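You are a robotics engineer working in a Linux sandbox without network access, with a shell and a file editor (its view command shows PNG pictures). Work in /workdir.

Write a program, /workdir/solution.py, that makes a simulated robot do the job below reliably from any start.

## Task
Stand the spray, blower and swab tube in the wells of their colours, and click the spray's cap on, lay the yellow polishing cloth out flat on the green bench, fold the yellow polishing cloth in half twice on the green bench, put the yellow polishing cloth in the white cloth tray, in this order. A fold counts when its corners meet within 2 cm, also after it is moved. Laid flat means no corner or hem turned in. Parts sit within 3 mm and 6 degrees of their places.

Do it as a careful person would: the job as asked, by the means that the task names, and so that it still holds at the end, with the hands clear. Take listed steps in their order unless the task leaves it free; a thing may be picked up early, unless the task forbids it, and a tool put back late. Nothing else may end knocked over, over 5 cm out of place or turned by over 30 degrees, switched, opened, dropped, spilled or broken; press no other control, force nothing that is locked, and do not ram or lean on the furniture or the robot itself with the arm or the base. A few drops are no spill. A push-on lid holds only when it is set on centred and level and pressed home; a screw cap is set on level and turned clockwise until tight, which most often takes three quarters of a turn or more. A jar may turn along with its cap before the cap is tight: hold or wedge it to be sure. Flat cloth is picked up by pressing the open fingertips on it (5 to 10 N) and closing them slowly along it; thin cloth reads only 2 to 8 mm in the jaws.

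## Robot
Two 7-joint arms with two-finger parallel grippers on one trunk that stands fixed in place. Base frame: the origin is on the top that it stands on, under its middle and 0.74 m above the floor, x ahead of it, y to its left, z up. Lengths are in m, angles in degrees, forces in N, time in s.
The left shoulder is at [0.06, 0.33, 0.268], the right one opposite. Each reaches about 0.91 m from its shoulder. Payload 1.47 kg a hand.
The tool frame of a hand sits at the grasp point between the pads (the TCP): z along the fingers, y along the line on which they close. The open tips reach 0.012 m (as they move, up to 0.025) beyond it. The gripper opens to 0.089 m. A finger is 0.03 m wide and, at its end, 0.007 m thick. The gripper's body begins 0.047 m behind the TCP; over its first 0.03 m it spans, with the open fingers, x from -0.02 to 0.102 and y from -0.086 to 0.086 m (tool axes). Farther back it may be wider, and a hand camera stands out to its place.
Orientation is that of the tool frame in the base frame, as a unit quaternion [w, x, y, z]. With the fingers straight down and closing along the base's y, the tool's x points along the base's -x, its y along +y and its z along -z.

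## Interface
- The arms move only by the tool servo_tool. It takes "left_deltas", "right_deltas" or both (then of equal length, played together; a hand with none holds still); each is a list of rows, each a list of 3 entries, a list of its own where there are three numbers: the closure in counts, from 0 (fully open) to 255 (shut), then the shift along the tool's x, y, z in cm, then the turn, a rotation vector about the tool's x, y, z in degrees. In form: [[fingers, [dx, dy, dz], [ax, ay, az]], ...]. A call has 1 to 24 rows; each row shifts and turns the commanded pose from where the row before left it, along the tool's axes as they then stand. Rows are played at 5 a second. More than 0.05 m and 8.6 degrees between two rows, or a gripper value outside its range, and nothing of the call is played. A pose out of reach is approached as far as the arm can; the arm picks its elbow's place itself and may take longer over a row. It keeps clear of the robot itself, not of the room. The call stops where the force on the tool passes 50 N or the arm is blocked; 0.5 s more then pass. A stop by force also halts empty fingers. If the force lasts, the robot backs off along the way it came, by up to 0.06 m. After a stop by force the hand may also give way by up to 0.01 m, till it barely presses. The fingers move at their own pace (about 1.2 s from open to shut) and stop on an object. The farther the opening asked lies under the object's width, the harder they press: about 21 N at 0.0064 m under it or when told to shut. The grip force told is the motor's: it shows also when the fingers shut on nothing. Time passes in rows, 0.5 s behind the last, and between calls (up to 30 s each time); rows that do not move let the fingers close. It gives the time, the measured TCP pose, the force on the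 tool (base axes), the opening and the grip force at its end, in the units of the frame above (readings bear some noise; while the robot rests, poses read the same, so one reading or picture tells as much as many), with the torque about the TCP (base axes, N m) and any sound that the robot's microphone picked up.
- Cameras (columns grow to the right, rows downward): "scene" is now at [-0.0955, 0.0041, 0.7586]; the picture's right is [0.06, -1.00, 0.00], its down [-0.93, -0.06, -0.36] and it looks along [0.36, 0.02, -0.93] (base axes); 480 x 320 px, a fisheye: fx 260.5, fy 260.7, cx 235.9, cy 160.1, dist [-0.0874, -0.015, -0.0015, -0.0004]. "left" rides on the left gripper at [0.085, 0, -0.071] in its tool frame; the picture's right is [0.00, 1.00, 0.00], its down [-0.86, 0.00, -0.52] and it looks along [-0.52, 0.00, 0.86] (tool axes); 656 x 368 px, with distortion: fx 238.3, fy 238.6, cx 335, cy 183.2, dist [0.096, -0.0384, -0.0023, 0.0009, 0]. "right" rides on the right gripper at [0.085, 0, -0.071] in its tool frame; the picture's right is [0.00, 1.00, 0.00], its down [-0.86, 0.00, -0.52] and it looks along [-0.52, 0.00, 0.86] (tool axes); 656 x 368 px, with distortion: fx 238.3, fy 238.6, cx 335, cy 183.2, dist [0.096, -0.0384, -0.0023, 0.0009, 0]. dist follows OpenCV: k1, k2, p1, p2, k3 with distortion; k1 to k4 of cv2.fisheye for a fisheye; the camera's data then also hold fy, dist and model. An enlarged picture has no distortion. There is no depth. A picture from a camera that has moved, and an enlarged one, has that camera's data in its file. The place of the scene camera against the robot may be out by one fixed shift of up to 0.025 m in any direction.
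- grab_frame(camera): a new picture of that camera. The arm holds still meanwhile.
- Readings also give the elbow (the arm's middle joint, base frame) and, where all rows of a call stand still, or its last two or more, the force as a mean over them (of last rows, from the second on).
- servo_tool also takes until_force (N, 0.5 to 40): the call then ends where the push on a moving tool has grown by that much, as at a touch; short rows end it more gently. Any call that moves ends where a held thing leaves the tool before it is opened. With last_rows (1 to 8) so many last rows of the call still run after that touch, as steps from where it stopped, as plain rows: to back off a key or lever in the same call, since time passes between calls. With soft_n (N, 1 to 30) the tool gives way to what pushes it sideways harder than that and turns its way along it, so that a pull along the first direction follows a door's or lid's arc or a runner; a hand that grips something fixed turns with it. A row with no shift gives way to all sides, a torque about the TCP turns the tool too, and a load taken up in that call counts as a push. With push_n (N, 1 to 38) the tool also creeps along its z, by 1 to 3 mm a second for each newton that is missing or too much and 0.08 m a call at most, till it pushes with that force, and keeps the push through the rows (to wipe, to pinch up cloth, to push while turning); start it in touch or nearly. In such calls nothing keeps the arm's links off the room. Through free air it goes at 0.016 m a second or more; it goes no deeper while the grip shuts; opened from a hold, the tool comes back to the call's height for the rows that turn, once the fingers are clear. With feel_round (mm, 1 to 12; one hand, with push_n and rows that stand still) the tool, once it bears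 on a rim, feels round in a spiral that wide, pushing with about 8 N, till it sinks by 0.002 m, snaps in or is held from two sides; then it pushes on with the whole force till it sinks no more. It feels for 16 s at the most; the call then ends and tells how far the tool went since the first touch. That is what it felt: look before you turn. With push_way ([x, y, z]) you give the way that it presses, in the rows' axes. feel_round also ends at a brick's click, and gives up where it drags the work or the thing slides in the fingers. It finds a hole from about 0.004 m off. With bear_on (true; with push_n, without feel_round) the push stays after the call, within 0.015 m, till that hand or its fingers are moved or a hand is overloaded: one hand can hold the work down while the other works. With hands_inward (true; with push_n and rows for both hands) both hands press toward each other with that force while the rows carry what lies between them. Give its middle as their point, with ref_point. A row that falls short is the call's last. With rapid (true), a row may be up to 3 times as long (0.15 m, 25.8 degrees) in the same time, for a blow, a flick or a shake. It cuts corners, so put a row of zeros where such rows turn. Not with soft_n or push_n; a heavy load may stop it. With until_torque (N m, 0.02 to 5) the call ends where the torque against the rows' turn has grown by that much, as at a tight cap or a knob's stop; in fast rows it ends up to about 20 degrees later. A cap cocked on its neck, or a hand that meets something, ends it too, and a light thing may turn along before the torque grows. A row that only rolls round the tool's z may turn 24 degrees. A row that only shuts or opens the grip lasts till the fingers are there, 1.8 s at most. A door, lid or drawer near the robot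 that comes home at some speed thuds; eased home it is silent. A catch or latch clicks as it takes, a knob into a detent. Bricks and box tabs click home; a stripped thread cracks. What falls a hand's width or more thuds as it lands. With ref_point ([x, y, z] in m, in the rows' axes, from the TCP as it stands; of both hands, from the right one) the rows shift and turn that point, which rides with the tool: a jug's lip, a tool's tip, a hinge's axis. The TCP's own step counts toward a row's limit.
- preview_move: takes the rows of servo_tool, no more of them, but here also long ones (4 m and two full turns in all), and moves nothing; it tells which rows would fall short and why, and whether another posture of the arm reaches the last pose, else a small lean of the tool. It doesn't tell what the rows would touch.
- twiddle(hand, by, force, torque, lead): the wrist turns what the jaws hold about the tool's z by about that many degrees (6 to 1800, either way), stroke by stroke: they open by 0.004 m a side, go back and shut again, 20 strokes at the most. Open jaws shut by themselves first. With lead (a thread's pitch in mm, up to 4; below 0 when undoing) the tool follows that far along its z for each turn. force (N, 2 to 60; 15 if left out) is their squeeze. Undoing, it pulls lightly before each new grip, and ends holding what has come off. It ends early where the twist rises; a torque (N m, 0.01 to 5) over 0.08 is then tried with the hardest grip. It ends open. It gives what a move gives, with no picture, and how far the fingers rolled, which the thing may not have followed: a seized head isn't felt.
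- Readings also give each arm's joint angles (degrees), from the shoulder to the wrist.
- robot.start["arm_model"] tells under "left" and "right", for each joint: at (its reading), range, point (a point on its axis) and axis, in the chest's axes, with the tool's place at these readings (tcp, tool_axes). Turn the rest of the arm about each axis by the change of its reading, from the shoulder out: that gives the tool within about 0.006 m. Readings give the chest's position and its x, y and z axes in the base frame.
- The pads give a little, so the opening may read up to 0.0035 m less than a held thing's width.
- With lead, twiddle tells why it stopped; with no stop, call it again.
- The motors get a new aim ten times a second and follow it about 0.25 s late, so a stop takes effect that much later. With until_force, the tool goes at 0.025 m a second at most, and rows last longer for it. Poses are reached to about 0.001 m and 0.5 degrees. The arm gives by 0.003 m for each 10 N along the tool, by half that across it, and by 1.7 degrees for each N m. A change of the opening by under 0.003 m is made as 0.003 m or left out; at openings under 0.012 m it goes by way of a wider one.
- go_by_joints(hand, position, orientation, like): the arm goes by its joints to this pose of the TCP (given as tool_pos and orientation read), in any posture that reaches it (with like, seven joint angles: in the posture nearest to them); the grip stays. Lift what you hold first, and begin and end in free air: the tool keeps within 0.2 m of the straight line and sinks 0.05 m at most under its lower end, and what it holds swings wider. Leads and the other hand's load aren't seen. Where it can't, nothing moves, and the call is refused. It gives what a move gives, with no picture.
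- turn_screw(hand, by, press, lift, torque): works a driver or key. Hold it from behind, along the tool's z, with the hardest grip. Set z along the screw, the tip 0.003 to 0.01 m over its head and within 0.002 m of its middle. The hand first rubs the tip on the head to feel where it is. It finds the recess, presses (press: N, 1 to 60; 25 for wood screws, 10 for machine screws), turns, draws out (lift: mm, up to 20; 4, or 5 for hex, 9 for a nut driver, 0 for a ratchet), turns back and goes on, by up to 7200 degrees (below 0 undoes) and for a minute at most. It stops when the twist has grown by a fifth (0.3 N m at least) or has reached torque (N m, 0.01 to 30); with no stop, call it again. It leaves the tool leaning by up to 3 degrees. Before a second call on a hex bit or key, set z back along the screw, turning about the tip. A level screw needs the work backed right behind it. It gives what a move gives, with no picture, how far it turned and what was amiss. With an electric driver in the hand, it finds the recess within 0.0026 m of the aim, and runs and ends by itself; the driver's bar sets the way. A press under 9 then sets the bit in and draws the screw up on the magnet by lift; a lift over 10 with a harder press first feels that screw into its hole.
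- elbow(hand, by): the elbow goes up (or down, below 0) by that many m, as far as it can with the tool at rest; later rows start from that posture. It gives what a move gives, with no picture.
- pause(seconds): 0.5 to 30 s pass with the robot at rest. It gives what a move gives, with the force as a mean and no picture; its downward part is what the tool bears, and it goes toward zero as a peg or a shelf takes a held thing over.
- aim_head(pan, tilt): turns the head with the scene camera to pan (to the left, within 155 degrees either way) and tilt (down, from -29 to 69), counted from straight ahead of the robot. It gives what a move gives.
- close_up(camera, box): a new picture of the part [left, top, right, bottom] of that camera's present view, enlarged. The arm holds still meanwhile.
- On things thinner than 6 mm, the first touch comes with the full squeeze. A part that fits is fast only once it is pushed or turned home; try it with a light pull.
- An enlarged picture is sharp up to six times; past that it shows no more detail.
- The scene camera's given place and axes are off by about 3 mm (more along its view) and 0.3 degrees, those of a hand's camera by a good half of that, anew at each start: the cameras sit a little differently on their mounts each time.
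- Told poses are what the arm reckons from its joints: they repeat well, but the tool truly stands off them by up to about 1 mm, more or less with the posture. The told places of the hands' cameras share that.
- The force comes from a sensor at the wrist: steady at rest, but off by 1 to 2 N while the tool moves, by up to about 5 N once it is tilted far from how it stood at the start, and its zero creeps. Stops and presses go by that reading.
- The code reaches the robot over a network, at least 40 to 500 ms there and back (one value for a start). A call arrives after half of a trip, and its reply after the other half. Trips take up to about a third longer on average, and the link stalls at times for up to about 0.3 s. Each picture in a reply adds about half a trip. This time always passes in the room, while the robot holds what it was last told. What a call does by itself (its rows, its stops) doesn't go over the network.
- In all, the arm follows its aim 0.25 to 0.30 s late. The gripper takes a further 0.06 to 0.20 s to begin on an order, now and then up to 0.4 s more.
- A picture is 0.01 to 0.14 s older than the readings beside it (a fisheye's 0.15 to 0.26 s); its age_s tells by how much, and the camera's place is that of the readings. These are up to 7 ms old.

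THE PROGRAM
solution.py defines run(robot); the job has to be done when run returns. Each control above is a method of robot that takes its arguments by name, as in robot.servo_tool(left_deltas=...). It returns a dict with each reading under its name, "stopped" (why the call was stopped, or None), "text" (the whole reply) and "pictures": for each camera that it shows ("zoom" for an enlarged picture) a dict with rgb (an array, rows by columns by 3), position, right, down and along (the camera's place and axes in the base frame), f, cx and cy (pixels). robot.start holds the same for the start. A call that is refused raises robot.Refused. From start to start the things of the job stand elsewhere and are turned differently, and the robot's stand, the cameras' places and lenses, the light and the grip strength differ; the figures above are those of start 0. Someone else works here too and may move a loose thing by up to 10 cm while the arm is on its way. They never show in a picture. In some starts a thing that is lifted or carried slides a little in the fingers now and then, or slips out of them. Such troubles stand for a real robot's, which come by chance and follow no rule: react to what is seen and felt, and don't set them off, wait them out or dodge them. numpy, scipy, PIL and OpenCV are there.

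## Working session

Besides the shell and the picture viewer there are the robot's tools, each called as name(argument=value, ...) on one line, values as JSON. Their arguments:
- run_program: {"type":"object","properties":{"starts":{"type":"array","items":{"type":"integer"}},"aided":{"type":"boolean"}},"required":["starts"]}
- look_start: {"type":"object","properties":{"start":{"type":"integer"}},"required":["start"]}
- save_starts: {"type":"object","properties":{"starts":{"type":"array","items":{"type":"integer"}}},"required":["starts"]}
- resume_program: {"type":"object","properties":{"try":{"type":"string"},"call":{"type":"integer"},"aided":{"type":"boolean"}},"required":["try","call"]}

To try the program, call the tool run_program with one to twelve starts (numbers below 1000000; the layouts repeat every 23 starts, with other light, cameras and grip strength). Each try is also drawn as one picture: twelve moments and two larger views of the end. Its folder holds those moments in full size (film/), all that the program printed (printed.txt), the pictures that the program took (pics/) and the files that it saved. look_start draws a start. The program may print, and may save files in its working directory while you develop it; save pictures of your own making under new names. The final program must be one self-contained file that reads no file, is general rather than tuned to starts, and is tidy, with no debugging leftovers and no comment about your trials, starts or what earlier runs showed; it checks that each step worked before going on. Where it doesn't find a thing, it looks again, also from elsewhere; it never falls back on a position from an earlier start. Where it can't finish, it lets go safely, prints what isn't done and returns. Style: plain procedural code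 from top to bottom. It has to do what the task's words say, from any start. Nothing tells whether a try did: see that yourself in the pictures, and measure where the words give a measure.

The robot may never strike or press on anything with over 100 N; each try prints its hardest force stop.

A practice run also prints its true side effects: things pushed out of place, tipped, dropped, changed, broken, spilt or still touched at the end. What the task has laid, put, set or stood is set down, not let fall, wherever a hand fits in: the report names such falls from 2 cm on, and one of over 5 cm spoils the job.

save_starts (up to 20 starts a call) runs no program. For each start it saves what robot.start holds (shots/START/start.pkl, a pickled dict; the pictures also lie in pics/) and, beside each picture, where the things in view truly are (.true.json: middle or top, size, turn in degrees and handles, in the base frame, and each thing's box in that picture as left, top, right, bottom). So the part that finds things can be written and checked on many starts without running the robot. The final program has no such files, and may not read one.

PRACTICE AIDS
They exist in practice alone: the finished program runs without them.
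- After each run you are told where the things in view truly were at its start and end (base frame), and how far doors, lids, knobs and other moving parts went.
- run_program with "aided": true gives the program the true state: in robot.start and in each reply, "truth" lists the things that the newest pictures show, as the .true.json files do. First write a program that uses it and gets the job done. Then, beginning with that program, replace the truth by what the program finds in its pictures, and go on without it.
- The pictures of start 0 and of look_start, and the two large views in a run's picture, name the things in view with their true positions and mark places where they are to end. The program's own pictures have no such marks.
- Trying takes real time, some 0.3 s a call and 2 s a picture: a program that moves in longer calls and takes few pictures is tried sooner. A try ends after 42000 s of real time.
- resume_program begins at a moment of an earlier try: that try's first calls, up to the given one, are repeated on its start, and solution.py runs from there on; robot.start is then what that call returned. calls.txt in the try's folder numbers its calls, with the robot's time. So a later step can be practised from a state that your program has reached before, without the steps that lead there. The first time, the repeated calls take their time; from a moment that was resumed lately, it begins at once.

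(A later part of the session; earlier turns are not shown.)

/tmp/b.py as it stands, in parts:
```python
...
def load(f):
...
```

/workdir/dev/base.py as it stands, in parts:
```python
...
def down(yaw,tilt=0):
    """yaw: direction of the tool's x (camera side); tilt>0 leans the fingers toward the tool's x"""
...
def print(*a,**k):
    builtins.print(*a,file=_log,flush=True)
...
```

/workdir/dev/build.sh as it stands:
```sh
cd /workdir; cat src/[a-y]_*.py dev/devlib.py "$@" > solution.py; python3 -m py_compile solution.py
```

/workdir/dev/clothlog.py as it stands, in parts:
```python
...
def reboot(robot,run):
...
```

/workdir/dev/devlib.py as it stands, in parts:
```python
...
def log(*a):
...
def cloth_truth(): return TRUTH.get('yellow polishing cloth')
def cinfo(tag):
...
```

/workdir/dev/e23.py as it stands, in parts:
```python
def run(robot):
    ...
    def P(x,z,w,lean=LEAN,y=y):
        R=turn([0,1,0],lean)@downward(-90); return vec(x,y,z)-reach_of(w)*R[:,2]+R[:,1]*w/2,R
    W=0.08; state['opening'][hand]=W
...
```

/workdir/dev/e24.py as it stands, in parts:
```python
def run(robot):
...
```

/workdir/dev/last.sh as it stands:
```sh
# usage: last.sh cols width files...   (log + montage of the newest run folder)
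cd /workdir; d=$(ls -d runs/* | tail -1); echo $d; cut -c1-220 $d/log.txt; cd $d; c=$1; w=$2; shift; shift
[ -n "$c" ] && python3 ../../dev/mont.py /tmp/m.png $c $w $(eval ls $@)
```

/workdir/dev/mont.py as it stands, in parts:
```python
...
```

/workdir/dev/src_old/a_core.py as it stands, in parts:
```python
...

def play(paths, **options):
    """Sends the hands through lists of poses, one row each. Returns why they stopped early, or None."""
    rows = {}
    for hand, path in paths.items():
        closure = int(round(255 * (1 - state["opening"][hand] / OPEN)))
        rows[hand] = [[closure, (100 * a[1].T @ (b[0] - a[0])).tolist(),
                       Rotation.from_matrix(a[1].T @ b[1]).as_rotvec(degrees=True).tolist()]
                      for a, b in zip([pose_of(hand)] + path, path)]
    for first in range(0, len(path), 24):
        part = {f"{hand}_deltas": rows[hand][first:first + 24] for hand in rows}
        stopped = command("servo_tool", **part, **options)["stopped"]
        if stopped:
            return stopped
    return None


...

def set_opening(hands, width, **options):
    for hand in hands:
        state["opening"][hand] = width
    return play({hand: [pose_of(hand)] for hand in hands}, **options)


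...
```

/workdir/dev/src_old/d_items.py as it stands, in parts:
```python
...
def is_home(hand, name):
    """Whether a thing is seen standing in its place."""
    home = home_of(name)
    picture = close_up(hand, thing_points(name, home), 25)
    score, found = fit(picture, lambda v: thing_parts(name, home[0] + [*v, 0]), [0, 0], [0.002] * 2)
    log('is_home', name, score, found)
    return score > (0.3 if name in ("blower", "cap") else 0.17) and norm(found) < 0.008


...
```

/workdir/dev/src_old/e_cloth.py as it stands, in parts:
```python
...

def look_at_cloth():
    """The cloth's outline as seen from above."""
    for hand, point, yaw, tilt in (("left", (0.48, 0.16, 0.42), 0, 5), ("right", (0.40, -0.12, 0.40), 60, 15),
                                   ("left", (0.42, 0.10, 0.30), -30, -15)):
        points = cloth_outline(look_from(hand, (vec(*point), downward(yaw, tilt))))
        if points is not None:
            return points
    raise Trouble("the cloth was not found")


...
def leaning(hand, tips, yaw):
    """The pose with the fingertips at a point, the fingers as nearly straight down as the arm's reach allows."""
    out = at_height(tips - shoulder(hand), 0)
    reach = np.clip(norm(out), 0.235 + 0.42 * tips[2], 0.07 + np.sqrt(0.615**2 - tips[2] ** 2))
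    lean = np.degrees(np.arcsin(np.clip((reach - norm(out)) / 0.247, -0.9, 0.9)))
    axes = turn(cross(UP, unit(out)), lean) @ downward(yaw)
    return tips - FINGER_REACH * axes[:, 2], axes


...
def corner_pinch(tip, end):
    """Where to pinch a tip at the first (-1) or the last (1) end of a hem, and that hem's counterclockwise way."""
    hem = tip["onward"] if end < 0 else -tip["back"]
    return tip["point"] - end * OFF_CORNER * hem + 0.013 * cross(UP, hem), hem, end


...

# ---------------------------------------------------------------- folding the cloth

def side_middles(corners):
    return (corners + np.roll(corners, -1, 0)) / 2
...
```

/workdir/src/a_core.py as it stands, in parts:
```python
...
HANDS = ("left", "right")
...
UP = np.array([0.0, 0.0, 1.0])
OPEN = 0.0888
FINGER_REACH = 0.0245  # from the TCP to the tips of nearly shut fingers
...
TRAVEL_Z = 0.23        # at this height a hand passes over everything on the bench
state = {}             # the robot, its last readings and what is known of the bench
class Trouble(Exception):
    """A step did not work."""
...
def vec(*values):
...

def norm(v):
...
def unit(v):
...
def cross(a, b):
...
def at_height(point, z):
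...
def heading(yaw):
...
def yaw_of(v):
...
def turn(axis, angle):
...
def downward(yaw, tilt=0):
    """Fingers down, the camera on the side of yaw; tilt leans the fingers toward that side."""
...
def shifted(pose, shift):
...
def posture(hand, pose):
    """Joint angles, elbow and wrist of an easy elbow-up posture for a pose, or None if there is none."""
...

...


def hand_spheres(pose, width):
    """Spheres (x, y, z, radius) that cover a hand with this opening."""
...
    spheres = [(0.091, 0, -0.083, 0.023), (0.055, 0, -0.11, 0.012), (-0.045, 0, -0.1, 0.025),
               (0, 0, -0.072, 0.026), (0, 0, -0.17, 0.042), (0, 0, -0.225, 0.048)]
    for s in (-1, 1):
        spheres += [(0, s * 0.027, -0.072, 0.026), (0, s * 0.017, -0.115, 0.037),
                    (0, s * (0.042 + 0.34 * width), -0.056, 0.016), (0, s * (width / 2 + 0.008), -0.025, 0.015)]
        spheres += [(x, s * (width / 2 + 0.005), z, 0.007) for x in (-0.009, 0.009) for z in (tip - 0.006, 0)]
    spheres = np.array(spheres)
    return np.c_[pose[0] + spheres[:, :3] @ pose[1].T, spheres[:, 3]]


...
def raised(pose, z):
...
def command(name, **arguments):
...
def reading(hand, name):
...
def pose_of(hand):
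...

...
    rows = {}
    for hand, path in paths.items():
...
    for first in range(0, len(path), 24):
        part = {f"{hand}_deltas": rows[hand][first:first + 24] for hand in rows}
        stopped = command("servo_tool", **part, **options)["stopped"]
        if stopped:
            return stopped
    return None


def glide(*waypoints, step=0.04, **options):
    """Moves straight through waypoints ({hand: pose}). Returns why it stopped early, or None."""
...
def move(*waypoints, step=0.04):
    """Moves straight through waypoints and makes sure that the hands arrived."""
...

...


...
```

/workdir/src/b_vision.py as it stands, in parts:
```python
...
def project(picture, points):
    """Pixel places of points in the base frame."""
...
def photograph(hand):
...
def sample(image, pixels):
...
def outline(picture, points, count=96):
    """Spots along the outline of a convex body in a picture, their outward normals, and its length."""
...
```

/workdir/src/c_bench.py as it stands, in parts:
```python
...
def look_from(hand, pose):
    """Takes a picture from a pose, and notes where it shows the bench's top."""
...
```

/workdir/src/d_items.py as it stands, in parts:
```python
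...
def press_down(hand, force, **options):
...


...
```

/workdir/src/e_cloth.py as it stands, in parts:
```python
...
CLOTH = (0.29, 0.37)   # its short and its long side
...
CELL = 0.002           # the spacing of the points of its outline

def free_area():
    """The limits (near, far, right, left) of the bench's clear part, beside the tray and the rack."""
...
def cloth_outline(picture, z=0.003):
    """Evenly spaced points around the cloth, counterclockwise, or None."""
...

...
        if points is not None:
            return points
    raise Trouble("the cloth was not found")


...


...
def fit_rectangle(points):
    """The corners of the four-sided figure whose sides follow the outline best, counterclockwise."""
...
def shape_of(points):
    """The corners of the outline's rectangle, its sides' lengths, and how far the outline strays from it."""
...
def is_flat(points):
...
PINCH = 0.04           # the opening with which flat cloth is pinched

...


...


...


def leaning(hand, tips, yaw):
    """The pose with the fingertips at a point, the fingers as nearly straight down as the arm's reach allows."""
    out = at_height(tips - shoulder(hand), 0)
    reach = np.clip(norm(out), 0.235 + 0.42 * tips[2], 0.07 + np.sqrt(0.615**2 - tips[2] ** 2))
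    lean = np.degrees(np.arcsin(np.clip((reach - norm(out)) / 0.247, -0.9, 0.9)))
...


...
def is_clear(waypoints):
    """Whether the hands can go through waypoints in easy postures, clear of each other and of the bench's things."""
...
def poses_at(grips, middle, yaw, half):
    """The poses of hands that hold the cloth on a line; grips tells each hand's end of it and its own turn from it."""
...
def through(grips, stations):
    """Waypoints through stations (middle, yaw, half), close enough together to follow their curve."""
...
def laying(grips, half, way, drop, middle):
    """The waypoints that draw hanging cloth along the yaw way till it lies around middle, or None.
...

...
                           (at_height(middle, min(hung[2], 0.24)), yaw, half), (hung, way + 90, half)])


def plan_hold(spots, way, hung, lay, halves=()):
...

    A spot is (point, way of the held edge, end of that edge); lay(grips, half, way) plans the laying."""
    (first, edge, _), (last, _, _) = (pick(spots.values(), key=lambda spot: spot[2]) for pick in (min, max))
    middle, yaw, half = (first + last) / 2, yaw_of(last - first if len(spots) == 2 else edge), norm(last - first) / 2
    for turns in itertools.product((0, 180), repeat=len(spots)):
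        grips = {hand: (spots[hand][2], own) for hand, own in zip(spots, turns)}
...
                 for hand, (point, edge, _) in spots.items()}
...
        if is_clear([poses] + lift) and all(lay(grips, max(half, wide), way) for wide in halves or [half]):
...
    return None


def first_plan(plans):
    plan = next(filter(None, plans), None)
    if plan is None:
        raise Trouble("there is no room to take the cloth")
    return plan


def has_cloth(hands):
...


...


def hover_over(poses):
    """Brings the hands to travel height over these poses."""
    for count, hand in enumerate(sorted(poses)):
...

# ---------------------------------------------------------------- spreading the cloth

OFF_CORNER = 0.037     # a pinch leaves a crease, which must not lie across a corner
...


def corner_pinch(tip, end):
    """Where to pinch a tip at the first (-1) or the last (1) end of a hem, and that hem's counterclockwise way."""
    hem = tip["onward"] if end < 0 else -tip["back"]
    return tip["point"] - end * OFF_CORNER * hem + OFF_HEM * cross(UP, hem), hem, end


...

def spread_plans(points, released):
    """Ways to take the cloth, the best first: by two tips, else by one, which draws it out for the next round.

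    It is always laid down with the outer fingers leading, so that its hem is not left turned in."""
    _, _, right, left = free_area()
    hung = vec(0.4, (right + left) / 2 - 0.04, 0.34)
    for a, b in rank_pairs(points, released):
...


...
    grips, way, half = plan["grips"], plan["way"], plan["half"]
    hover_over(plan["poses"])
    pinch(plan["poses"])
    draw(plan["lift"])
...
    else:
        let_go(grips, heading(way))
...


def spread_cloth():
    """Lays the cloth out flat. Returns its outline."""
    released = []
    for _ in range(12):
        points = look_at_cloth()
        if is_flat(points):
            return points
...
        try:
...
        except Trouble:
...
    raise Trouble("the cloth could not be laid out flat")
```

View /tmp/m.png

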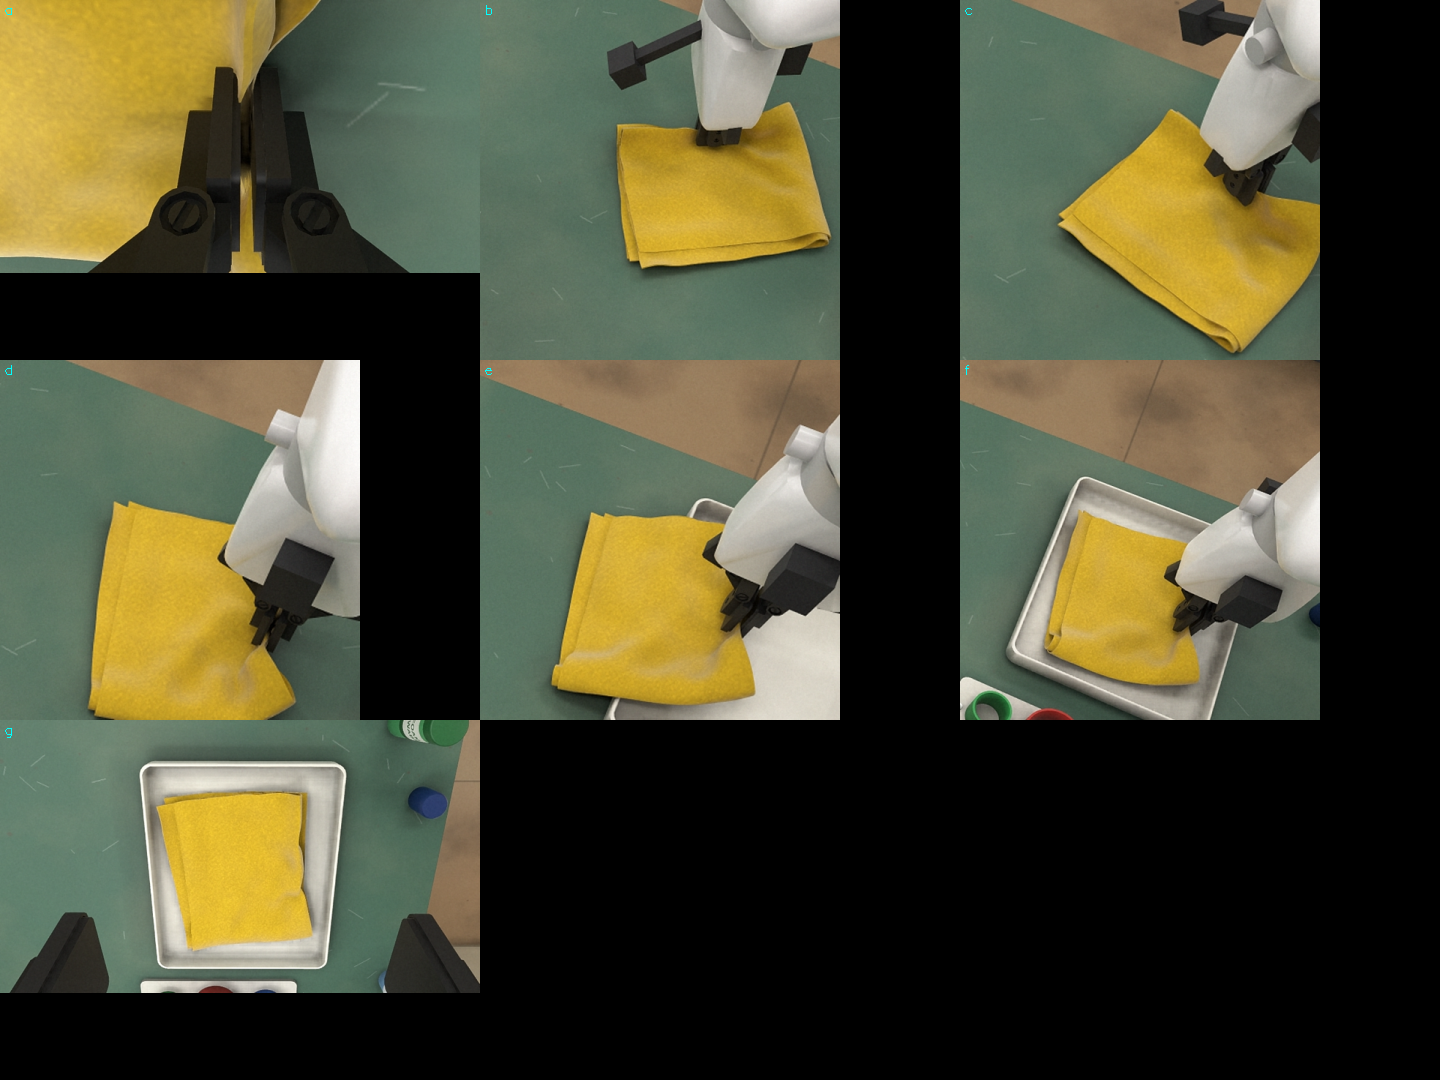

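```bash
cd /workdir
cp dev/e18.py dev/e24.py; cp -r src dev/src_old
python3 - <<'E'
import re
p='/workdir/src/a_core.py'; s=open(p).read()
s=s.replace('''def hand_spheres(pose, width):
    """Spheres (x, y, z, radius) that cover a hand with this opening."""
    tip = FINGER_REACH - 0.012 * (width / OPEN) ** 3
''','''def finger_reach(width):
    """From the TCP to the fingertips, which move in arcs."""
    return np.interp(width, (0, 0.022, 0.044, 0.067, OPEN), (FINGER_REACH, 0.0253, 0.0238, 0.0196, 0.0123))


def hand_spheres(pose, width):
    """Spheres (x, y, z, radius) that cover a hand with this opening."""
    tip = min(finger_reach(width), FINGER_REACH)
''')
s=s.replace('''def play(paths, **options):
    """Sends the hands through lists of poses, one row each. Returns why they stopped early, or None."""
    rows = {}
    for hand, path in paths.items():
        closure = int(round(255 * (1 - state["opening"][hand] / OPEN)))
        rows[hand] = [[closure, (100 * a[1].T @ (b[0] - a[0])).tolist(),
                       Rotation.from_matrix(a[1].T @ b[1]).as_rotvec(degrees=True).tolist()]
                      for a, b in zip([pose_of(hand)] + path, path)]
''','''def play(paths, openings=None, **options):
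    """Sends the hands through lists of poses and of openings, one row each. Returns why they stopped early, or None."""
    rows = {}
    for hand, path in paths.items():
        widths = [state["opening"][hand]] * len(path) if openings is None else openings
        state["opening"][hand] = widths[-1]
        rows[hand] = [[int(round(255 * (1 - width / OPEN))), (100 * a[1].T @ (b[0] - a[0])).tolist(),
                       Rotation.from_matrix(a[1].T @ b[1]).as_rotvec(degrees=True).round(6).tolist()]
                      for width, a, b in zip(widths, [pose_of(hand)] + path, path)]
''')
s=s.replace('''def set_opening(hands, width, **options):
    for hand in hands:
        state["opening"][hand] = width
    return play({hand: [pose_of(hand)] for hand in hands}, **options)
''','''def set_opening(hands, width):
    play({hand: [pose_of(hand)] for hand in hands}, [width])
''')
open(p,'w').write(s)

p='/workdir/src/d_items.py'; s=open(p).read()
s=s.replace('''    closure = int(round(255 * (1 - state["opening"][hand] / OPEN)))
    command("servo_tool", **{f"{hand}_deltas": [[closure, [0, 0, 0], [0, 0, 0]]] * 6}, push_n=force,
            push_way=(-UP @ pose_of(hand)[1]).tolist(), **options)
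''','''    play({hand: [pose_of(hand)] * 6}, push_n=force, push_way=(-UP @ pose_of(hand)[1]).tolist(), **options)
''')
s=s.replace("    log('is_home', name, score, found)\n","")
open(p,'w').write(s)

p='/workdir/src/e_cloth.py'; s=open(p).read()
s=s[:s.index('\n\n# ---------------------------------------------------------------- folding the cloth')]
s=re.sub(r"\n *log\(.*","",s)
s=s.replace('''def look_at_cloth():
    """The cloth's outline as seen from above."""
    for hand, point, yaw, tilt in (("left", (0.48, 0.16, 0.42), 0, 5), ("right", (0.40, -0.12, 0.40), 60, 15),
                                   ("left", (0.42, 0.10, 0.30), -30, -15)):
        points = cloth_outline(look_from(hand, (vec(*point), downward(yaw, tilt))))
        if points is not None:
            return points
    raise Trouble("the cloth was not found")
''','''def look_at_cloth(*first):
    """The cloth's outline as seen from above; first are lookouts to try before the usual ones."""
    for hand, pose in first + (("left", (vec(0.48, 0.16, 0.42), downward(0, 5))),
                               ("right", (vec(0.40, -0.12, 0.40), downward(60, 15))),
                               ("left", (vec(0.42, 0.10, 0.30), downward(-30, -15)))):
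        points = cloth_outline(look_from(hand, pose))
        if points is not None:
            return points
    raise Trouble("the cloth was not found")


def corner_near(picture, guess, u, v, z=0.003):
    """The corner within 4 cm of a guess whose hems run off along u and v, or None."""
    steps = np.arange(-0.04, 0.1, 0.001)
    grid = at_height(guess, z) + steps[:, None, None] * u + steps[:, None] * v
    yellow, bench = (sample(picture["colour"][name], project(picture, grid)) for name in ("yellow", "bench"))
    borders = [np.maximum(np.gradient(yellow, axis=axis), 0) * ndimage.maximum_filter(bench, 11) for axis in (0, 1)]
    runs = [np.cumsum(ndimage.gaussian_filter1d(border, 2, axis), 1 - axis) for axis, border in enumerate(borders)]
    hems = np.array([runs[0][:80, 50:130] - runs[0][:80, 5:85], runs[1][50:130, :80] - runs[1][5:85, :80]])
    best = np.unravel_index(np.argmax(np.sqrt(np.maximum(hems, 0)).sum(0)), (80, 80))
    return at_height(grid[best], 0) if hems[:, best[0], best[1]].min() > 1.2 else None
''')
s=s.replace('''    axes = turn(cross(UP, unit(out)), lean) @ downward(yaw)
    return tips - FINGER_REACH * axes[:, 2], axes
''','''    return tips_at(tips, turn(cross(UP, unit(out)), lean) @ downward(yaw))
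''')
s=s.replace('''def leaning(hand, tips, yaw):''','''def tips_of(hand):
    return pose_of(hand)[0] + FINGER_REACH * pose_of(hand)[1][:, 2]


def tips_at(point, axes):
    """The pose in which the shut fingertips are over a point, their lowest edge at its height."""
    return point - FINGER_REACH * axes[:, 2] + (0.015 * abs(axes[2, 0]) + 0.007 * abs(axes[2, 1])) * UP, axes


def pinned(tip, axes, width, toward):
    """The pose in which one fingertip is at a point, and the other lies width away on the side of toward."""
    return tip - finger_reach(width) * axes[:, 2] + width / 2 * np.sign(axes[:, 1] @ toward) * axes[:, 1], axes


def leaning(hand, tips, yaw):''')
a=s.index('def plan_hold('); b=s.index('# ---------------------------------------------------------------- spreading the cloth')
s=s[:a]+'''def lifting(grips, middle, yaw, half, hung, way):
    """The waypoints that lift a held edge to the point hung, turned to face along the yaw way."""
    return through(grips, [(at_height(middle, 0.3 * hung[2]), yaw, half),
                           (at_height(middle, min(hung[2], 0.24)), yaw, half), (hung, way + 90, half)])


def plan_hold(spots, way, hung, lay, halves=()):
    """How hands can pinch their spots, hang the cloth at the point hung and lay it down facing the yaw way, or None.

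    A spot is (point, way of the held edge, end of that edge); lay(grips, half, way) plans the laying."""
    (first, edge, _), (last, _, _) = (pick(spots.values(), key=lambda spot: spot[2]) for pick in (min, max))
    middle, yaw, half = (first + last) / 2, yaw_of(last - first if len(spots) == 2 else edge), norm(last - first) / 2
    for turns in itertools.product((0, 180), repeat=len(spots)):
        grips = {hand: (spots[hand][2], own) for hand, own in zip(spots, turns)}
        poses = {hand: tips_at(point + 0.0027 * UP, downward(yaw_of(edge) + grips[hand][1]))
                 for hand, (point, edge, _) in spots.items()}
        lift = lifting(grips, middle, yaw, half, hung, way)
        if is_clear([poses] + lift) and all(lay(grips, max(half, wide), way) for wide in halves or [half]):
            return dict(spots=spots, poses=poses, grips=grips, lift=lift, hung=hung, half=half, way=way, lay=lay)
    return None


def first_plan(plans):
    plan = next(filter(None, plans), None)
    if plan is None:
        raise Trouble("there is no room to take the cloth")
    return plan


def has_cloth(hands):
    return all(reading(hand, "width") > 0.0007 for hand in hands)


def aloft(hand, pose):
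    return leaning(hand, at_height(pose[0], TRAVEL_Z - 0.02), yaw_of(pose[1][:, 0]))


def hover_over(poses):
    """Brings the hands to travel height over these poses."""
    for count, hand in enumerate(sorted(poses)):
        (swing if count else send_alone)(hand, aloft(hand, poses[hand]))


def pinch(poses):
    """Presses the open fingertips on the cloth and shuts them, which takes its top layer."""
    state["opening"].update(dict.fromkeys(poses, PINCH))
    move({hand: shifted(pose, 0.045 * UP) for hand, pose in poses.items()}, step=0.03)
    glide({hand: shifted(pose, 0.012 * UP) for hand, pose in poses.items()}, poses, step=0.008)
    for hand, pose in poses.items():
        play({hand: [pose_of(hand)] * 4}, [PINCH] * 3 + [0], push_n=7)
        if not has_cloth([hand]):
            glide({hand: shifted(pose, 0.01 * UP)}, step=0.01)
            set_opening([hand], PINCH + 0.006)
            glide({hand: pose}, step=0.005)
            play({hand: [pose_of(hand)] * 4}, [PINCH + 0.006] * 3 + [0], push_n=7)
    if not has_cloth(poses):
        raise Trouble("the fingers missed the cloth")


def draw(waypoints, step=0.025):
    """Carries the cloth through waypoints, and makes sure that the hands still have it."""
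    move(*waypoints, step=step)
    if not has_cloth(waypoints[0]):
        raise Trouble("the cloth slipped from the fingers")


def inward(hand, hands):
    """The way from a hand to the middle of these hands."""
    return unit(at_height(np.mean([tips_of(other) for other in hands], 0) - tips_of(hand), 0))


def let_go(hands, way):
    """Draws the leading fingers off the cloth and lifts the hands a little, nearer together lest it cling to them."""
    widths = np.linspace(0.016, 0.034, 4)
    play({hand: [shifted(pinned(tips_of(hand), pose_of(hand)[1], width, way), width * abs(pose_of(hand)[1][2, 1]) * UP)
                 for width in widths] for hand in hands}, widths)
    glide({hand: shifted(pose_of(hand), 0.012 * inward(hand, hands) + 0.03 * UP) for hand in hands}, step=0.01)


def lift_off(hands):
    """Takes the empty hands up to travel height, and feels whether the cloth still ties them together."""
    for _ in range(3):
        set_opening(hands, 0.05)
        closer = {hand: 0.015 * inward(hand, hands) for hand in hands}
        glide({hand: aloft(hand, shifted(pose_of(hand), closer[hand])) for hand in hands})
        if len(hands) == 1 or not glide({hand: shifted(pose_of(hand), -3 * closer[hand]) for hand in hands},
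                                        step=0.01, until_force=5):
            return
        glide({hand: shifted(pose_of(hand), 3 * closer[hand] - 0.12 * UP) for hand in hands}, step=0.02)
    raise Trouble("the cloth clings to the fingers")


def pat(spots, slants, thickness):
    """Presses creases flat with the shut fingertips, at a list of spots ({hand: point}) that are met at a slant."""
    yaws = {hand: yaw_of(pose_of(hand)[1][:, 0]) for hand in slants}
    set_opening(slants, 0)
    glide(*({hand: leaning(hand, at_height(spot[hand] - back * slants[hand], thickness + z), yaws[hand]) for hand in spot}
            for spot in spots for back, z in ((0.012, 0.022), (0, 0.004), (0, -0.001), (0, -0.001), (0, 0.022))), step=0.012)


def put_hem_down(way, thickness):
    """Lets go of a hem that both hands hold near its corners, and pats those flat."""
    tips, outward = ({hand: find(hand) for hand in HANDS} for find in (tips_of, lambda hand: -inward(hand, HANDS)))
    let_go(HANDS, way)
    pat([{hand: tips[hand] + ahead * way + aside * outward[hand] for hand in HANDS}
         for ahead, aside in ((0.012, 0), (0.012, 0.026), (0.024, 0.032))],
        {hand: unit(way + outward[hand]) for hand in HANDS}, thickness)


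def set_down(hands):
    """Lowers whatever cloth the hands still hold to the bench, and lets go."""
    near, far, right, left = free_area()
    holding = [hand for hand in hands if has_cloth([hand]) and state["opening"][hand] == 0]
    if holding:
        middle = np.mean([tips_of(hand) for hand in holding], 0)
        shift = np.clip(middle, (near + 0.2, right + 0.1, 0.012), (far - 0.15, left - 0.2, 0.012)) - middle
        shift *= 1 if middle[2] > 0.05 else UP
        glide({hand: leaning(hand, tips_of(hand) + shift + 0.01 * inward(hand, holding), yaw_of(pose_of(hand)[1][:, 0]))
               for hand in holding}, step=0.03)
    let_go(hands, np.zeros(3))
    lift_off(hands)


def stretch(grips, middle, yaw, half):
    """Draws the hands apart till the cloth between them is taut. Returns half their distance with a little slack."""
    glide(*(poses_at(grips, middle, yaw, wider) for wider in np.arange(half, 0.24, 0.02)), step=0.01, until_force=2.5)
    return norm(tips_of("left") - tips_of("right")) / 2 - 0.005


'''+s[b:]
a=s.index('def first_plan(plans):',s.index('def spread_plans'))
s=s[:a]+'''def hang_and_lay(plan):
    """Carries out a plan to take the cloth up and lay it down. Returns where the hands let it go."""
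    grips, way, half = plan["grips"], plan["way"], plan["half"]
    hover_over(plan["poses"])
    pinch(plan["poses"])
    draw(plan["lift"])
    half = half and stretch(grips, plan["hung"], way + 90, half)
    draw(first_plan([plan["lay"](grips, half, way)]))
    released = [at_height(tips_of(hand), 0) for hand in grips]
    if min(abs(2 * (half + OFF_CORNER) + 0.015 - side) for side in CLOTH) < 0.02:
        put_hem_down(heading(way), THICKNESS)
    else:
        let_go(grips, heading(way))
    lift_off(grips)
    return released


def spread_cloth():
    """Lays the cloth out flat. Returns its outline."""
    released = []
    for _ in range(12):
        points = look_at_cloth()
        if is_flat(points):
            return points
        plan = first_plan(spread_plans(points, released))
        try:
            released = hang_and_lay(plan)
        except Trouble:
            released = [point for point, _, _ in plan["spots"].values()]
            set_down(plan["grips"])
    raise Trouble("the cloth could not be laid out flat")
'''
s=s.replace('''CELL = 0.002 ''','''THICKNESS = 0.001
CELL = 0.002 ''')
s=s.replace('''OFF_CORNER = 0.037     # a pinch leaves a crease, which must not lie across a corner
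''','''OFF_CORNER = 0.037     # a pinch leaves a crease, which must not lie across a corner
OFF_HEM = 0.013
''').replace("hem + 0.013 * cross(UP, hem), hem, end","hem + OFF_HEM * cross(UP, hem), hem, end")
open(p,'w').write(s)
E
cat > src/f_fold.py <<'E'


# ---------------------------------------------------------------- the first fold

SPAN = 0.033           # how far inside an edge the cloth is pinned when it is scooped
TOP_INSET = 0.027      # how far inside the lower hem the pinned spots are laid
LOWER_LAG = 0.2        # how far the lower hem trails the hands when half of the cloth has been laid


def scoop(hand, edge, out, yaw, span, step):
    """Pins the cloth with one finger, span inside an edge, and sweeps the other up to it over the bench.

    The hand rolls, as the pinning finger stands higher by step. The cloth stays where it lies."""
    def pose(width, z):
        roll = np.degrees(np.arcsin(step / (max(width, 0.025) + 0.007)))
        return pinned(at_height(edge - span * out, step + z), turn(cross(UP, out), roll) @ downward(yaw), width, out)
    widths = np.r_[[span + 0.008] * 4, np.linspace(span + 0.008, 0.012, 8), [0] * 4]
    play({hand: [raised(pose_of(hand), 0.04)]}, widths[:1])
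    move({hand: pose(widths[0], 0.025)}, step=0.03)
    glide({hand: pose(widths[0], 0.01)}, {hand: pose(widths[0], 0.002)}, step=0.006)
    play({hand: [pose(width, 0.002) for width in widths]}, widths, push_n=6)


def take_corner(hand, spot, own):
    """Looks at a corner of the flat cloth from close by, and scoops up its hem beside it."""
    point, hem, end = spot
    out = cross(hem, UP)
    for _ in range(3):
        move({hand: leaning(hand, at_height(point, 0.09), yaw_of(hem) + own)})
        guess = point + end * OFF_CORNER * hem + OFF_HEM * out
        corner = corner_near(photograph(hand), guess, -end * hem, -out)
        if corner is None or norm(at_height(corner - guess, 0)) > 0.025:
            raise Trouble("the cloth's corner is not where it was")
        scoop(hand, corner - end * OFF_CORNER * hem, out, yaw_of(hem) + own, SPAN, THICKNESS)
        if has_cloth([hand]):
            return
    raise Trouble("the fingers missed the cloth")


def lower_hem():
    """The middle of the place for the lower hem: along x, up to the far edge, where the left hand can get under it."""
    _, far, right, _ = free_area()
    return vec(far - 0.018 - CLOTH[1] / 2, max(right + 0.08, far - 0.555), 0)


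def laying_over(grips, half, middle, yaw):
    """The waypoints that bring the held hem down on the lower hem, which runs through middle along yaw."""
    profile = ((0.1, 0.075), (0.065, 0.047), (TOP_INSET + 0.008, 0.02), (TOP_INSET, 0.005))
    return through(grips, [(middle + back * heading(yaw + 90) + z * UP, yaw, half) for back, z in profile])


def laying_half(grips, half, way):
    """The waypoints that sweep the lower half of the hanging cloth onto the bench and turn back over it, or None."""
    hang, hem = CLOTH[0] - SPAN, lower_hem()
    profile = ((-0.08, hang + 0.02), (0.075, hang - 0.03), (LOWER_LAG, 0.09), (0.15, 0.087), (0.1, 0.075))
    waypoints = through(grips, [(hem - ahead * heading(way) + z * UP, way + 90, half) for ahead, z in profile])
    return waypoints if is_clear(waypoints + laying_over(grips, half, hem, way + 90)) else None


def first_fold_plans(corners):
    """Ways to take the flat cloth by both ends of a long hem."""
    tips = [dict(point=corners[k], onward=unit(corners[k - 3] - corners[k]), back=unit(corners[k - 1] - corners[k]))
            for k in range(4)]
    hems = sorted(zip(tips, tips[1:] + tips), key=lambda hem: -norm(hem[0]["point"] - hem[1]["point"]))[:2]
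    hung = lower_hem() + [0, -0.05, CLOTH[0]]
    for (a, b), (first, last) in itertools.product(sorted(hems, key=lambda hem: -hem[0]["onward"] @ [1, -1, 0]),
                                                   (HANDS, HANDS[::-1])):
        yield plan_hold({first: corner_pinch(a, -1), last: corner_pinch(b, 1)}, -90, hung, laying_half)


def fold_lengthwise(points):
    """Hangs the flat cloth by a long hem, lays its lower half on the bench, and lays the upper half back over that."""
    plan = first_plan(first_fold_plans(fit_rectangle(points)))
    grips, way = plan["grips"], plan["way"]
    hover_over(plan["poses"])
    for hand, (_, own) in grips.items():
        take_corner(hand, plan["spots"][hand], own)
    first, last = (tips_of(hand) for hand in grips)
    half = norm(last - first) / 2 - 0.002
    draw(lifting(grips, (first + last) / 2, yaw_of(last - first), half, plan["hung"], way))
    draw(first_plan([laying_half(grips, half, way)]))
    along = heading(way + 90)
    first, last = (corner_near(photograph(hand), lower_hem() + end * (half + OFF_CORNER) * along, -end * along,
                               -heading(way), 0.005) for hand, (end, _) in grips.items())
    if first is None or last is None or abs(norm(last - first) - CLOTH[1]) > 0.025:
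        raise Trouble("the cloth's lower half did not lie flat")
    draw(laying_over(grips, half, (first + last) / 2, yaw_of(last - first)), step=0.015)
    put_hem_down(heading(yaw_of(last - first) - 90), 2 * THICKNESS)
    lift_off(grips)


# ---------------------------------------------------------------- the second fold

OVERHANG = 0.02        # how far the strip is slid over the bench's edge, to be taken by its faces
OFF_SIDE = 0.045       # how far from its open corner the strip's end is taken


def look_at_folded():
    """The folded cloth's corners, counterclockwise from the near open one, its length and width, and its raggedness."""
    corners, _, stray = shape_of(look_at_cloth(("left", (lower_hem() + [0.12, 0.07, 0.3], downward(0, 10)))))
    corners = np.roll(corners, -np.argmin(corners @ [1, 1, 0]), 0) * [1, 1, 0]
    sides = norm(np.roll(corners, -1, 0) - corners)
    return corners, sides[::2].mean(), sides[1::2].mean(), stray


def bench_edge(picture, y):
    """Where the bench's far edge is in x, as a picture shows it on both sides of y."""
    x, across = np.meshgrid(free_area()[1] + np.arange(-0.03, 0.03, 0.0005), y + np.linspace(-0.2, 0.2, 41))
    bench = sample(picture["colour"]["bench"], project(picture, np.stack([x, across, 0 * x], -1)))
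    clear = (bench[:, :20].min(1) > 0.5) & (bench[:, -20:].max(1) < 0.5)
    if clear.sum() < 3:
        raise Trouble("the bench's edge was not found")
    return x[0, 0] + 0.0005 * np.median((bench[clear] > 0.3).sum(1))


def slide_strip(corners, distance):
    """Slides the strip along its crease, by a fingertip on that: there both layers follow."""
    along = unit(corners[2] - corners[3])
    spot = (corners[2] - (0.025 + max(distance, 0.02)) * along if distance > 0 else corners[3] + 0.07 * along)
    pose = tips_at(spot - 0.012 * cross(UP, along) + 0.004 * UP, downward(yaw_of(along) - 90))
    hover_over({"left": pose})
    state["opening"]["left"] = 0
    move({"left": shifted(pose, 0.03 * UP)})
    glide({"left": pose}, step=0.007)
    play({"left": [shifted(pose, share * distance * along) for share in np.r_[0, 0, np.linspace(0, 1, 11)]]}, push_n=3)
    glide({"left": shifted(pose_of("left"), 0.04 * UP)}, step=0.02)


def end_pose(tip, along, lean, width=0):
    """The pose in which the left hand leans along the strip, with its far fingertip at a point."""
    return pinned(tip, turn(cross(UP, along), lean) @ downward(yaw_of(along) - 90), width, -along)


def clamp_end(spot, along):
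    """Brings a finger up under the strip's end where it overhangs the bench's edge, and shuts the other on it.

    Returns the hand's lean."""
    def path(lean):
        deep = 0.01 - 0.08 * np.sin(np.radians(lean))
        return [end_pose(spot + out * along + z * UP, along, lean, 0.08)
                for out, z in ((0.035, 0.03), (0.035, deep), (0.014, deep), (0.006, -0.008), (0.004, 0.002))]
    lean = first_plan(lean for lean in (25, 22, 19, 16) if all(posture("left", pose) for pose in path(lean)))
    hover_over({"left": path(lean)[0]})
    state["opening"]["left"] = 0.08
    move({"left": path(lean)[0]})
    move({"left": path(lean)[1]}, step=0.012)
    move(*({"left": pose} for pose in path(lean)[2:]), step=0.005)
    widths = np.r_[np.linspace(0.08, 0.012, 9), [0] * 4]
    play({"left": [end_pose(spot + 0.004 * along + (0.005 - width / 27) * UP, along, lean, width) for width in widths]},
         widths)
    return lean


def take_end(corners, length):
    """Slides the strip over the bench's edge and takes both layers of that end. Returns the hand's lean."""
    edge = bench_edge(photograph("left"), corners[1][1])
    for _ in range(5):
        along = unit(corners[1] - corners[0] + corners[2] - corners[3])
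        near = corners[0] + OFF_SIDE * unit(corners[3] - corners[0])
        on_bench = (edge - near[0]) / along[0]
        if abs(length - on_bench - OVERHANG) > 0.006:
            slide_strip(corners, on_bench + OVERHANG + 0.003 - length)
        else:
            lean = clamp_end(near + on_bench * along, along)
            if reading("left", "width") > 0.0022:
                return corners, along, lean
            let_go(["left"], -along)
        corners = look_at_folded()[0]
    raise Trouble("the strip's end could not be taken")


def fold_crosswise(corners, length):
    """Carries the strip's far end over to its near end."""
    corners, along, lean = take_end(corners, length)
    start, across = at_height(tips_of("left"), 0), cross(UP, along)
    aside = (start - corners[1]) @ across

    def arc(corner, *stations):
        in_jaws = length - (start - corner) @ along
        goal = corner + aside * across + (in_jaws - 0.004) * along
        back = next((back for back in (15, 10, 5) if posture("left", end_pose(goal, along, -back))), 0)
        return [{"left": end_pose(start + share * (goal - start) + z * UP, along, tilt * (lean if tilt > 0 else back))}
                for share, z, tilt in stations]
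    draw(arc(corners[0], (0.05, 0.035, 0.8), (0.15, 0.065, 0.4), (0.33, 0.085, 0), (0.7, 0.08, -0.7)), step=0.02)
    corner = corner_near(photograph("left"), corners[0], along, across, 0.004)
    corner = corners[0] if corner is None or norm(corner - corners[0]) > 0.02 else corner
    draw(arc(corner, (0.95, 0.045, -1), (1, 0.025, -1), (1, 0.01, -1)), step=0.015)
    tips, axes, widths = tips_of("left"), pose_of("left")[1], np.linspace(0.016, 0.04, 5)
    play({"left": [pinned(tips + width * abs(axes[2, 1]) * UP, axes, width, -along) for width in widths]}, widths)
    glide({"left": shifted(pose_of("left"), 0.035 * UP)}, step=0.012)
    pat([{"left": corner + a * along + b * across} for a, b in ((0.02, OFF_SIDE + 0.03), (0.02, OFF_SIDE), (0.009, 0.012))],
        {"left": -unit(along + across)}, 4 * THICKNESS)


# ---------------------------------------------------------------- stowing the cloth

def stowing(grip, facing, yaw):
    """The waypoints that swing the packet round on the bench by its closed side, and draw it over the tray's rim.

    It is kept low all the way: hanging, its layers would shift."""
    x, y, tray_yaw = state["tray"]
    way = min((tray_yaw + 90, tray_yaw - 90), key=lambda way: heading(way)[1])
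    tray, swept, radius = vec(x, y, 0), (facing - way) % 360, 0.11
    before = tray - max(0.21, (tray - grip) @ heading(way) - 0.12) * heading(way)
    pivots = grip - radius * heading(facing), before - radius * heading(way)
    stations = [(pivots[0] + share * (pivots[1] - pivots[0]) + radius * heading(facing - share * swept) + 0.012 * UP,
                 share * (swept + 6)) for share in np.linspace(0, 1, 13)]
    stations += [(tray + ahead * heading(way) + z * UP, swept + 6)
                 for ahead, z in ((-0.16, 0.045), (-0.04, 0.045), (0.02, 0.035), (0.052, 0.012))]
    return [{"right": leaning("right", tips, yaw - turned)} for tips, turned in stations]


def stow_cloth(corners):
    """Takes the packet by its closed long side and draws it into the tray."""
    edge, out = (corners[2] + corners[3]) / 2, cross(UP, unit(corners[2] - corners[3]))
    grip, facing = edge - SPAN * out, yaw_of(out)
    yaw = facing + 90
    waypoints = stowing(grip, facing, yaw)
    hover_over(waypoints[0])
    scoop("right", edge, out, yaw, SPAN + 0.003, 3 * THICKNESS)
    draw(waypoints, step=0.02)
    set_opening(["right"], 0.028)
    glide({"right": shifted(pose_of("right"), 0.05 * UP)}, step=0.012)
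E
cat > src/z_main.py <<'E'
E
cat > dev/hooks.py <<'E'
def K():
    TRUTH.pop('yellow polishing cloth',None); command('grab_frame',camera='scene'); c=cloth_truth()
    return np.array(c['own_corners']) if c else np.zeros((4,3))
def gaps(tag):
    k=K(); log(tag,(k*1000).round().astype(int).tolist(),'gaps',(norm(k-np.roll(k,-1,0))*1000).round(),(norm(k[:2]-k[2:])*1000).round()); return k
def after(name,f):
    g=globals()[name]
    def w(*a,**k):
        r=g(*a,**k); f(r,*a); return r
    globals()[name]=w
def _cn(r,pic,guess,*a):
    c=cloth_truth()
    if c and r is not None:
        k=np.array(c['own_corners']); i=np.argsort(norm(k-r))[:2]; log('corner',(1000*(r-guess)[:2]).round(),'truth-found',[(1000*(k[j]-r)).round().tolist() for j in i if norm(k[j]-r)<.04])
    else: log('corner',r,guess)
after('corner_near',_cn)
after('scoop',lambda r,h,*a:log('scoop',h,reading(h,'width'),reading(h,'finger_force')))
after('pinch',lambda r,p:log('pinch',[reading(h,'width') for h in p]))
after('stretch',lambda r,*a:log('stretch',round(2*(r+OFF_CORNER)+.015,3)))
after('bench_edge',lambda r,*a:log('edge',round(r,4),free_area()[1]))
after('clamp_end',lambda r,*a:(log('clamp',r,reading('left','width')),gaps('clamped')))
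after('look_at_folded',lambda r:log('folded',np.round(r[1:],4),r[0][:,:2].round(3).tolist()))
after('is_flat',lambda r,p:log('flat?',r,shape_of(p)[1].round(3),round(shape_of(p)[2],3)))
_let_go=let_go
def let_go(hands,way):
    gaps('held'); _let_go(hands,way)
E
cat > dev/e18.py <<'E'
def run(robot):
    reboot(robot,RUN)
    try:
        fold_lengthwise(look_at_cloth()); c,l,w,s=look_at_folded(); gaps('FOLD1')
        fold_crosswise(c,l); c,l,w,s=look_at_folded(); gaps('FOLD2')
        stow_cloth(c); look_at_cloth(('right',(vec(state['tray'][0]+.1,state['tray'][1],.26),downward(0,10)))); gaps('END')
    except Trouble as t: log('TROUBLE',t); print(t)
RUN='028_start1'
E
python3 - <<'E'
s=open('/workdir/dev/clothlog.py').read()
import re
def drop(s,name):
    return re.sub(r"def %s\(.*\n(?:    .*\n)*"%name,"",s,count=1)
for n in ('K','gaps','scoop','pat','side','reach_of'): s=drop(s,n)
s=s.replace("cinfo('cloth'); ","")
open('/workdir/dev/clothlog.py','w').write(s)
E
grep -n "^def " dev/clothlog.py dev/devlib.py | sed 's/(.*//' | awk '{print $2}' | sort > /tmp/a; grep -h "^def " src/*.py | sed 's/(.*//' | awk '{print $2}' | sort > /tmp/b; comm -12 /tmp/a /tmp/b
sh dev/build.sh dev/clothlog.py dev/hooks.py dev/e18.py
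```

```text
cloth_outline
command
pinch
```

```bash
cd /workdir; wc -l src/* solution.py
python3 - <<'E'
import pickle,os,sys
os.chdir('/tmp'); g={}
exec(open('/workdir/solution.py').read(),g)
import numpy as np
for run in ('028_start1','028_start6','028_start12','028_start19'):
    o=pickle.load(open(f'/workdir/runs/{run}/out.pkl','rb')); g['state'].update(o['state'])
    s=next(s for s in o['shots'] if s['truth']['lies_open']>.93 and g['shape_of'](s['pts'])[2]<.014)
    import time;t=time.time()
    pl=[p and p['grips'] for p in g['first_fold_plans'](g['fit_rectangle'](s['pts']))]
    print(run,s['call'],np.round(g['free_area'](),3),g['shape_of'](s['pts'])[0][:,:2].round(2).tolist(),pl,round(time.time()-t,1))
E
```

```text
   250 src/a_core.py
   171 src/b_vision.py
   229 src/c_bench.py
   315 src/d_items.py
   403 src/e_cloth.py
   223 src/f_fold.py
     0 src/z_main.py
  1735 solution.py
  3326 total
028_start1 61 [ 0.13  0.61 -0.04  0.49] [[0.3, 0.0], [0.59, -0.01], [0.59, 0.37], [0.3, 0.38]] [{'left': (-1, 0), 'right': (1, 0)}, None, None, {'right': (-1, 0), 'left': (1, 0)}] 0.2
028_start6 61 [ 0.13   0.61  -0.089  0.44 ] [[0.3, -0.04], [0.6, -0.06], [0.6, 0.31], [0.32, 0.33]] [{'left': (-1, 0), 'right': (1, 0)}, None, None, {'right': (-1, 0), 'left': (1, 0)}] 0.2
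028_start12 61 [ 0.13  0.61 -0.04  0.49] [[0.3, -0.0], [0.59, -0.01], [0.6, 0.37], [0.31, 0.37]] [{'left': (-1, 0), 'right': (1, 0)}, None, None, {'right': (-1, 0), 'left': (1, 0)}] 0.2
028_start19 43 [ 0.13   0.61  -0.039  0.49 ] [[0.16, 0.0], [0.53, -0.04], [0.55, 0.26], [0.19, 0.29]] [{'left': (-1, 0), 'right': (1, 0)}, {'right': (-1, 0), 'left': (1, 0)}, None, None] 0.2
```

resume_program(try="028_start1", call=61, aided=true)

```text
start 1: the program ran to its end; ended at 306 s after 78 calls; force stops 0; side effects: none; picture: runs/049_start1/film.png
truly, at the start (base frame, m): cleaner spray middle [0.275, -0.362, 0.055], turned 29.0 degrees; dust blower middle [0.118, -0.224, 0.063], turned -90.0 degrees; swab tube middle [0.587, -0.326, 0.045], turned -157.0 degrees; spray cap middle [0.51, -0.358, 0.015], turned -42.0 degrees; yellow polishing cloth middle [0.262, 0.199, 0.02], its own corners [[0.325, 0.157, 0.001], [0.372, 0.218, 0.014], [0.195, 0.275, 0.001], [0.24, 0.071, 0.003]], 23% lying open; green bench top [0.21, 0.05, 0.0], turned 90.0 degrees; white cloth tray top [0.43, -0.17, 0.004], turned 90.0 degrees; white cloth tray middle [0.43, -0.17, 0.013], turned 90.0 degrees
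truly, at the end (base frame, m): cleaner spray middle [0.275, -0.362, 0.055], turned 29.0 degrees; dust blower middle [0.118, -0.224, 0.063], turned -90.0 degrees; swab tube middle [0.587, -0.326, 0.045], turned -157.0 degrees; spray cap middle [0.51, -0.358, 0.015], turned -42.0 degrees; yellow polishing cloth middle [0.425, -0.172, 0.01], its own corners [[0.53, -0.116, 0.007], [0.526, -0.113, 0.015], [0.515, -0.116, 0.007], [0.514, -0.117, 0.008]], 25% lying open; green bench top [0.21, 0.05, 0.0], turned 90.0 degrees; white cloth tray top [0.43, -0.17, 0.004], turned 90.0 degrees; white cloth tray middle [0.43, -0.17, 0.013], turned 90.0 degrees; red test lead middle [0.258, 0.66, 0.003]; red plug middle [0.131, 0.634, 0.006], turned 90.0 degrees; red plug middle [0.131, 0.686, 0.006], turned 90.0 degrees; yellow test lead middle [0.258, 0.776, 0.003]; yellow plug middle [0.134, 0.75, 0.006], turned 90.0 degrees; yellow plug middle [0.134, 0.802, 0.006], turned 90.0 degrees
```

```bash
cd /workdir; sh dev/last.sh 1 1600 views.png
```

```text
runs/049_start1
[6 154s 8r] corner [ 2. -3.] truth-found [[2.0, -0.0, 8.0]]
[10 164s 21r] scoop left 0.0029 9.9
[12 165s 28r] corner [-3. -2.] truth-found [[3.0, 2.0, 1.0]]
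[16 174s 55r] scoop right 0.0029 5.0
[21 188s 107r] corner [ -7. -16.] truth-found [[-2.0, 4.0, 12.0]]
[22 188s 109r] corner [  1. -20.] truth-found [[-4.0, 6.0, 13.0]]
[24 192s 121r] held [[586, 55, 8], [587, 41, 13], [215, 41, 12], [239, 65, 28]] gaps [ 15. 372.  38. 348.] [371. 349.]
[35 215s 152r] folded [0.3809 0.1496 0.0061] [[0.217, 0.036], [0.593, 0.037], [0.594, 0.186], [0.207, 0.186]]
[36 215s 152r] FOLD1 [[586, 36, 6], [588, 36, 5], [216, 36, 6], [219, 37, 9]] gaps [  2. 372.   4. 367.] [370. 369.]
[37 215s 153r] edge 0.6105 0.6100000000000001
[45 232s 176r] folded [0.3731 0.1497 0.0046] [[0.244, 0.054], [0.618, 0.033], [0.618, 0.183], [0.247, 0.203]]
[50 245s 196r] clamp 22 0.0024
[51 245s 197r] clamped [[619, 34, 17], [622, 36, 14], [248, 52, 6], [252, 53, 9]] gaps [  5. 374.   5. 368.] [372. 370.]
[53 249s 214r] corner [ 5. -3.] truth-found [[-1.0, 1.0, 6.0], [3.0, 2.0, 9.0]]
[62 270s 262r] folded [0.195  0.155  0.0116] [[0.227, 0.056], [0.411, 0.038], [0.423, 0.197], [0.218, 0.207]]
[63 270s 263r] FOLD2 [[224, 56, 2], [232, 51, 9], [235, 58, 1], [238, 58, 3]] gaps [12. 11.  4. 14.] [11. 11.]
[69 287s 301r] scoop right 0.0051 28.0
[78 305s 396r] END [[530, -116, 7], [526, -113, 15], [515, -116, 7], [514, -117, 8]] gaps [ 9. 14.  2. 16.] [15. 14.]
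```

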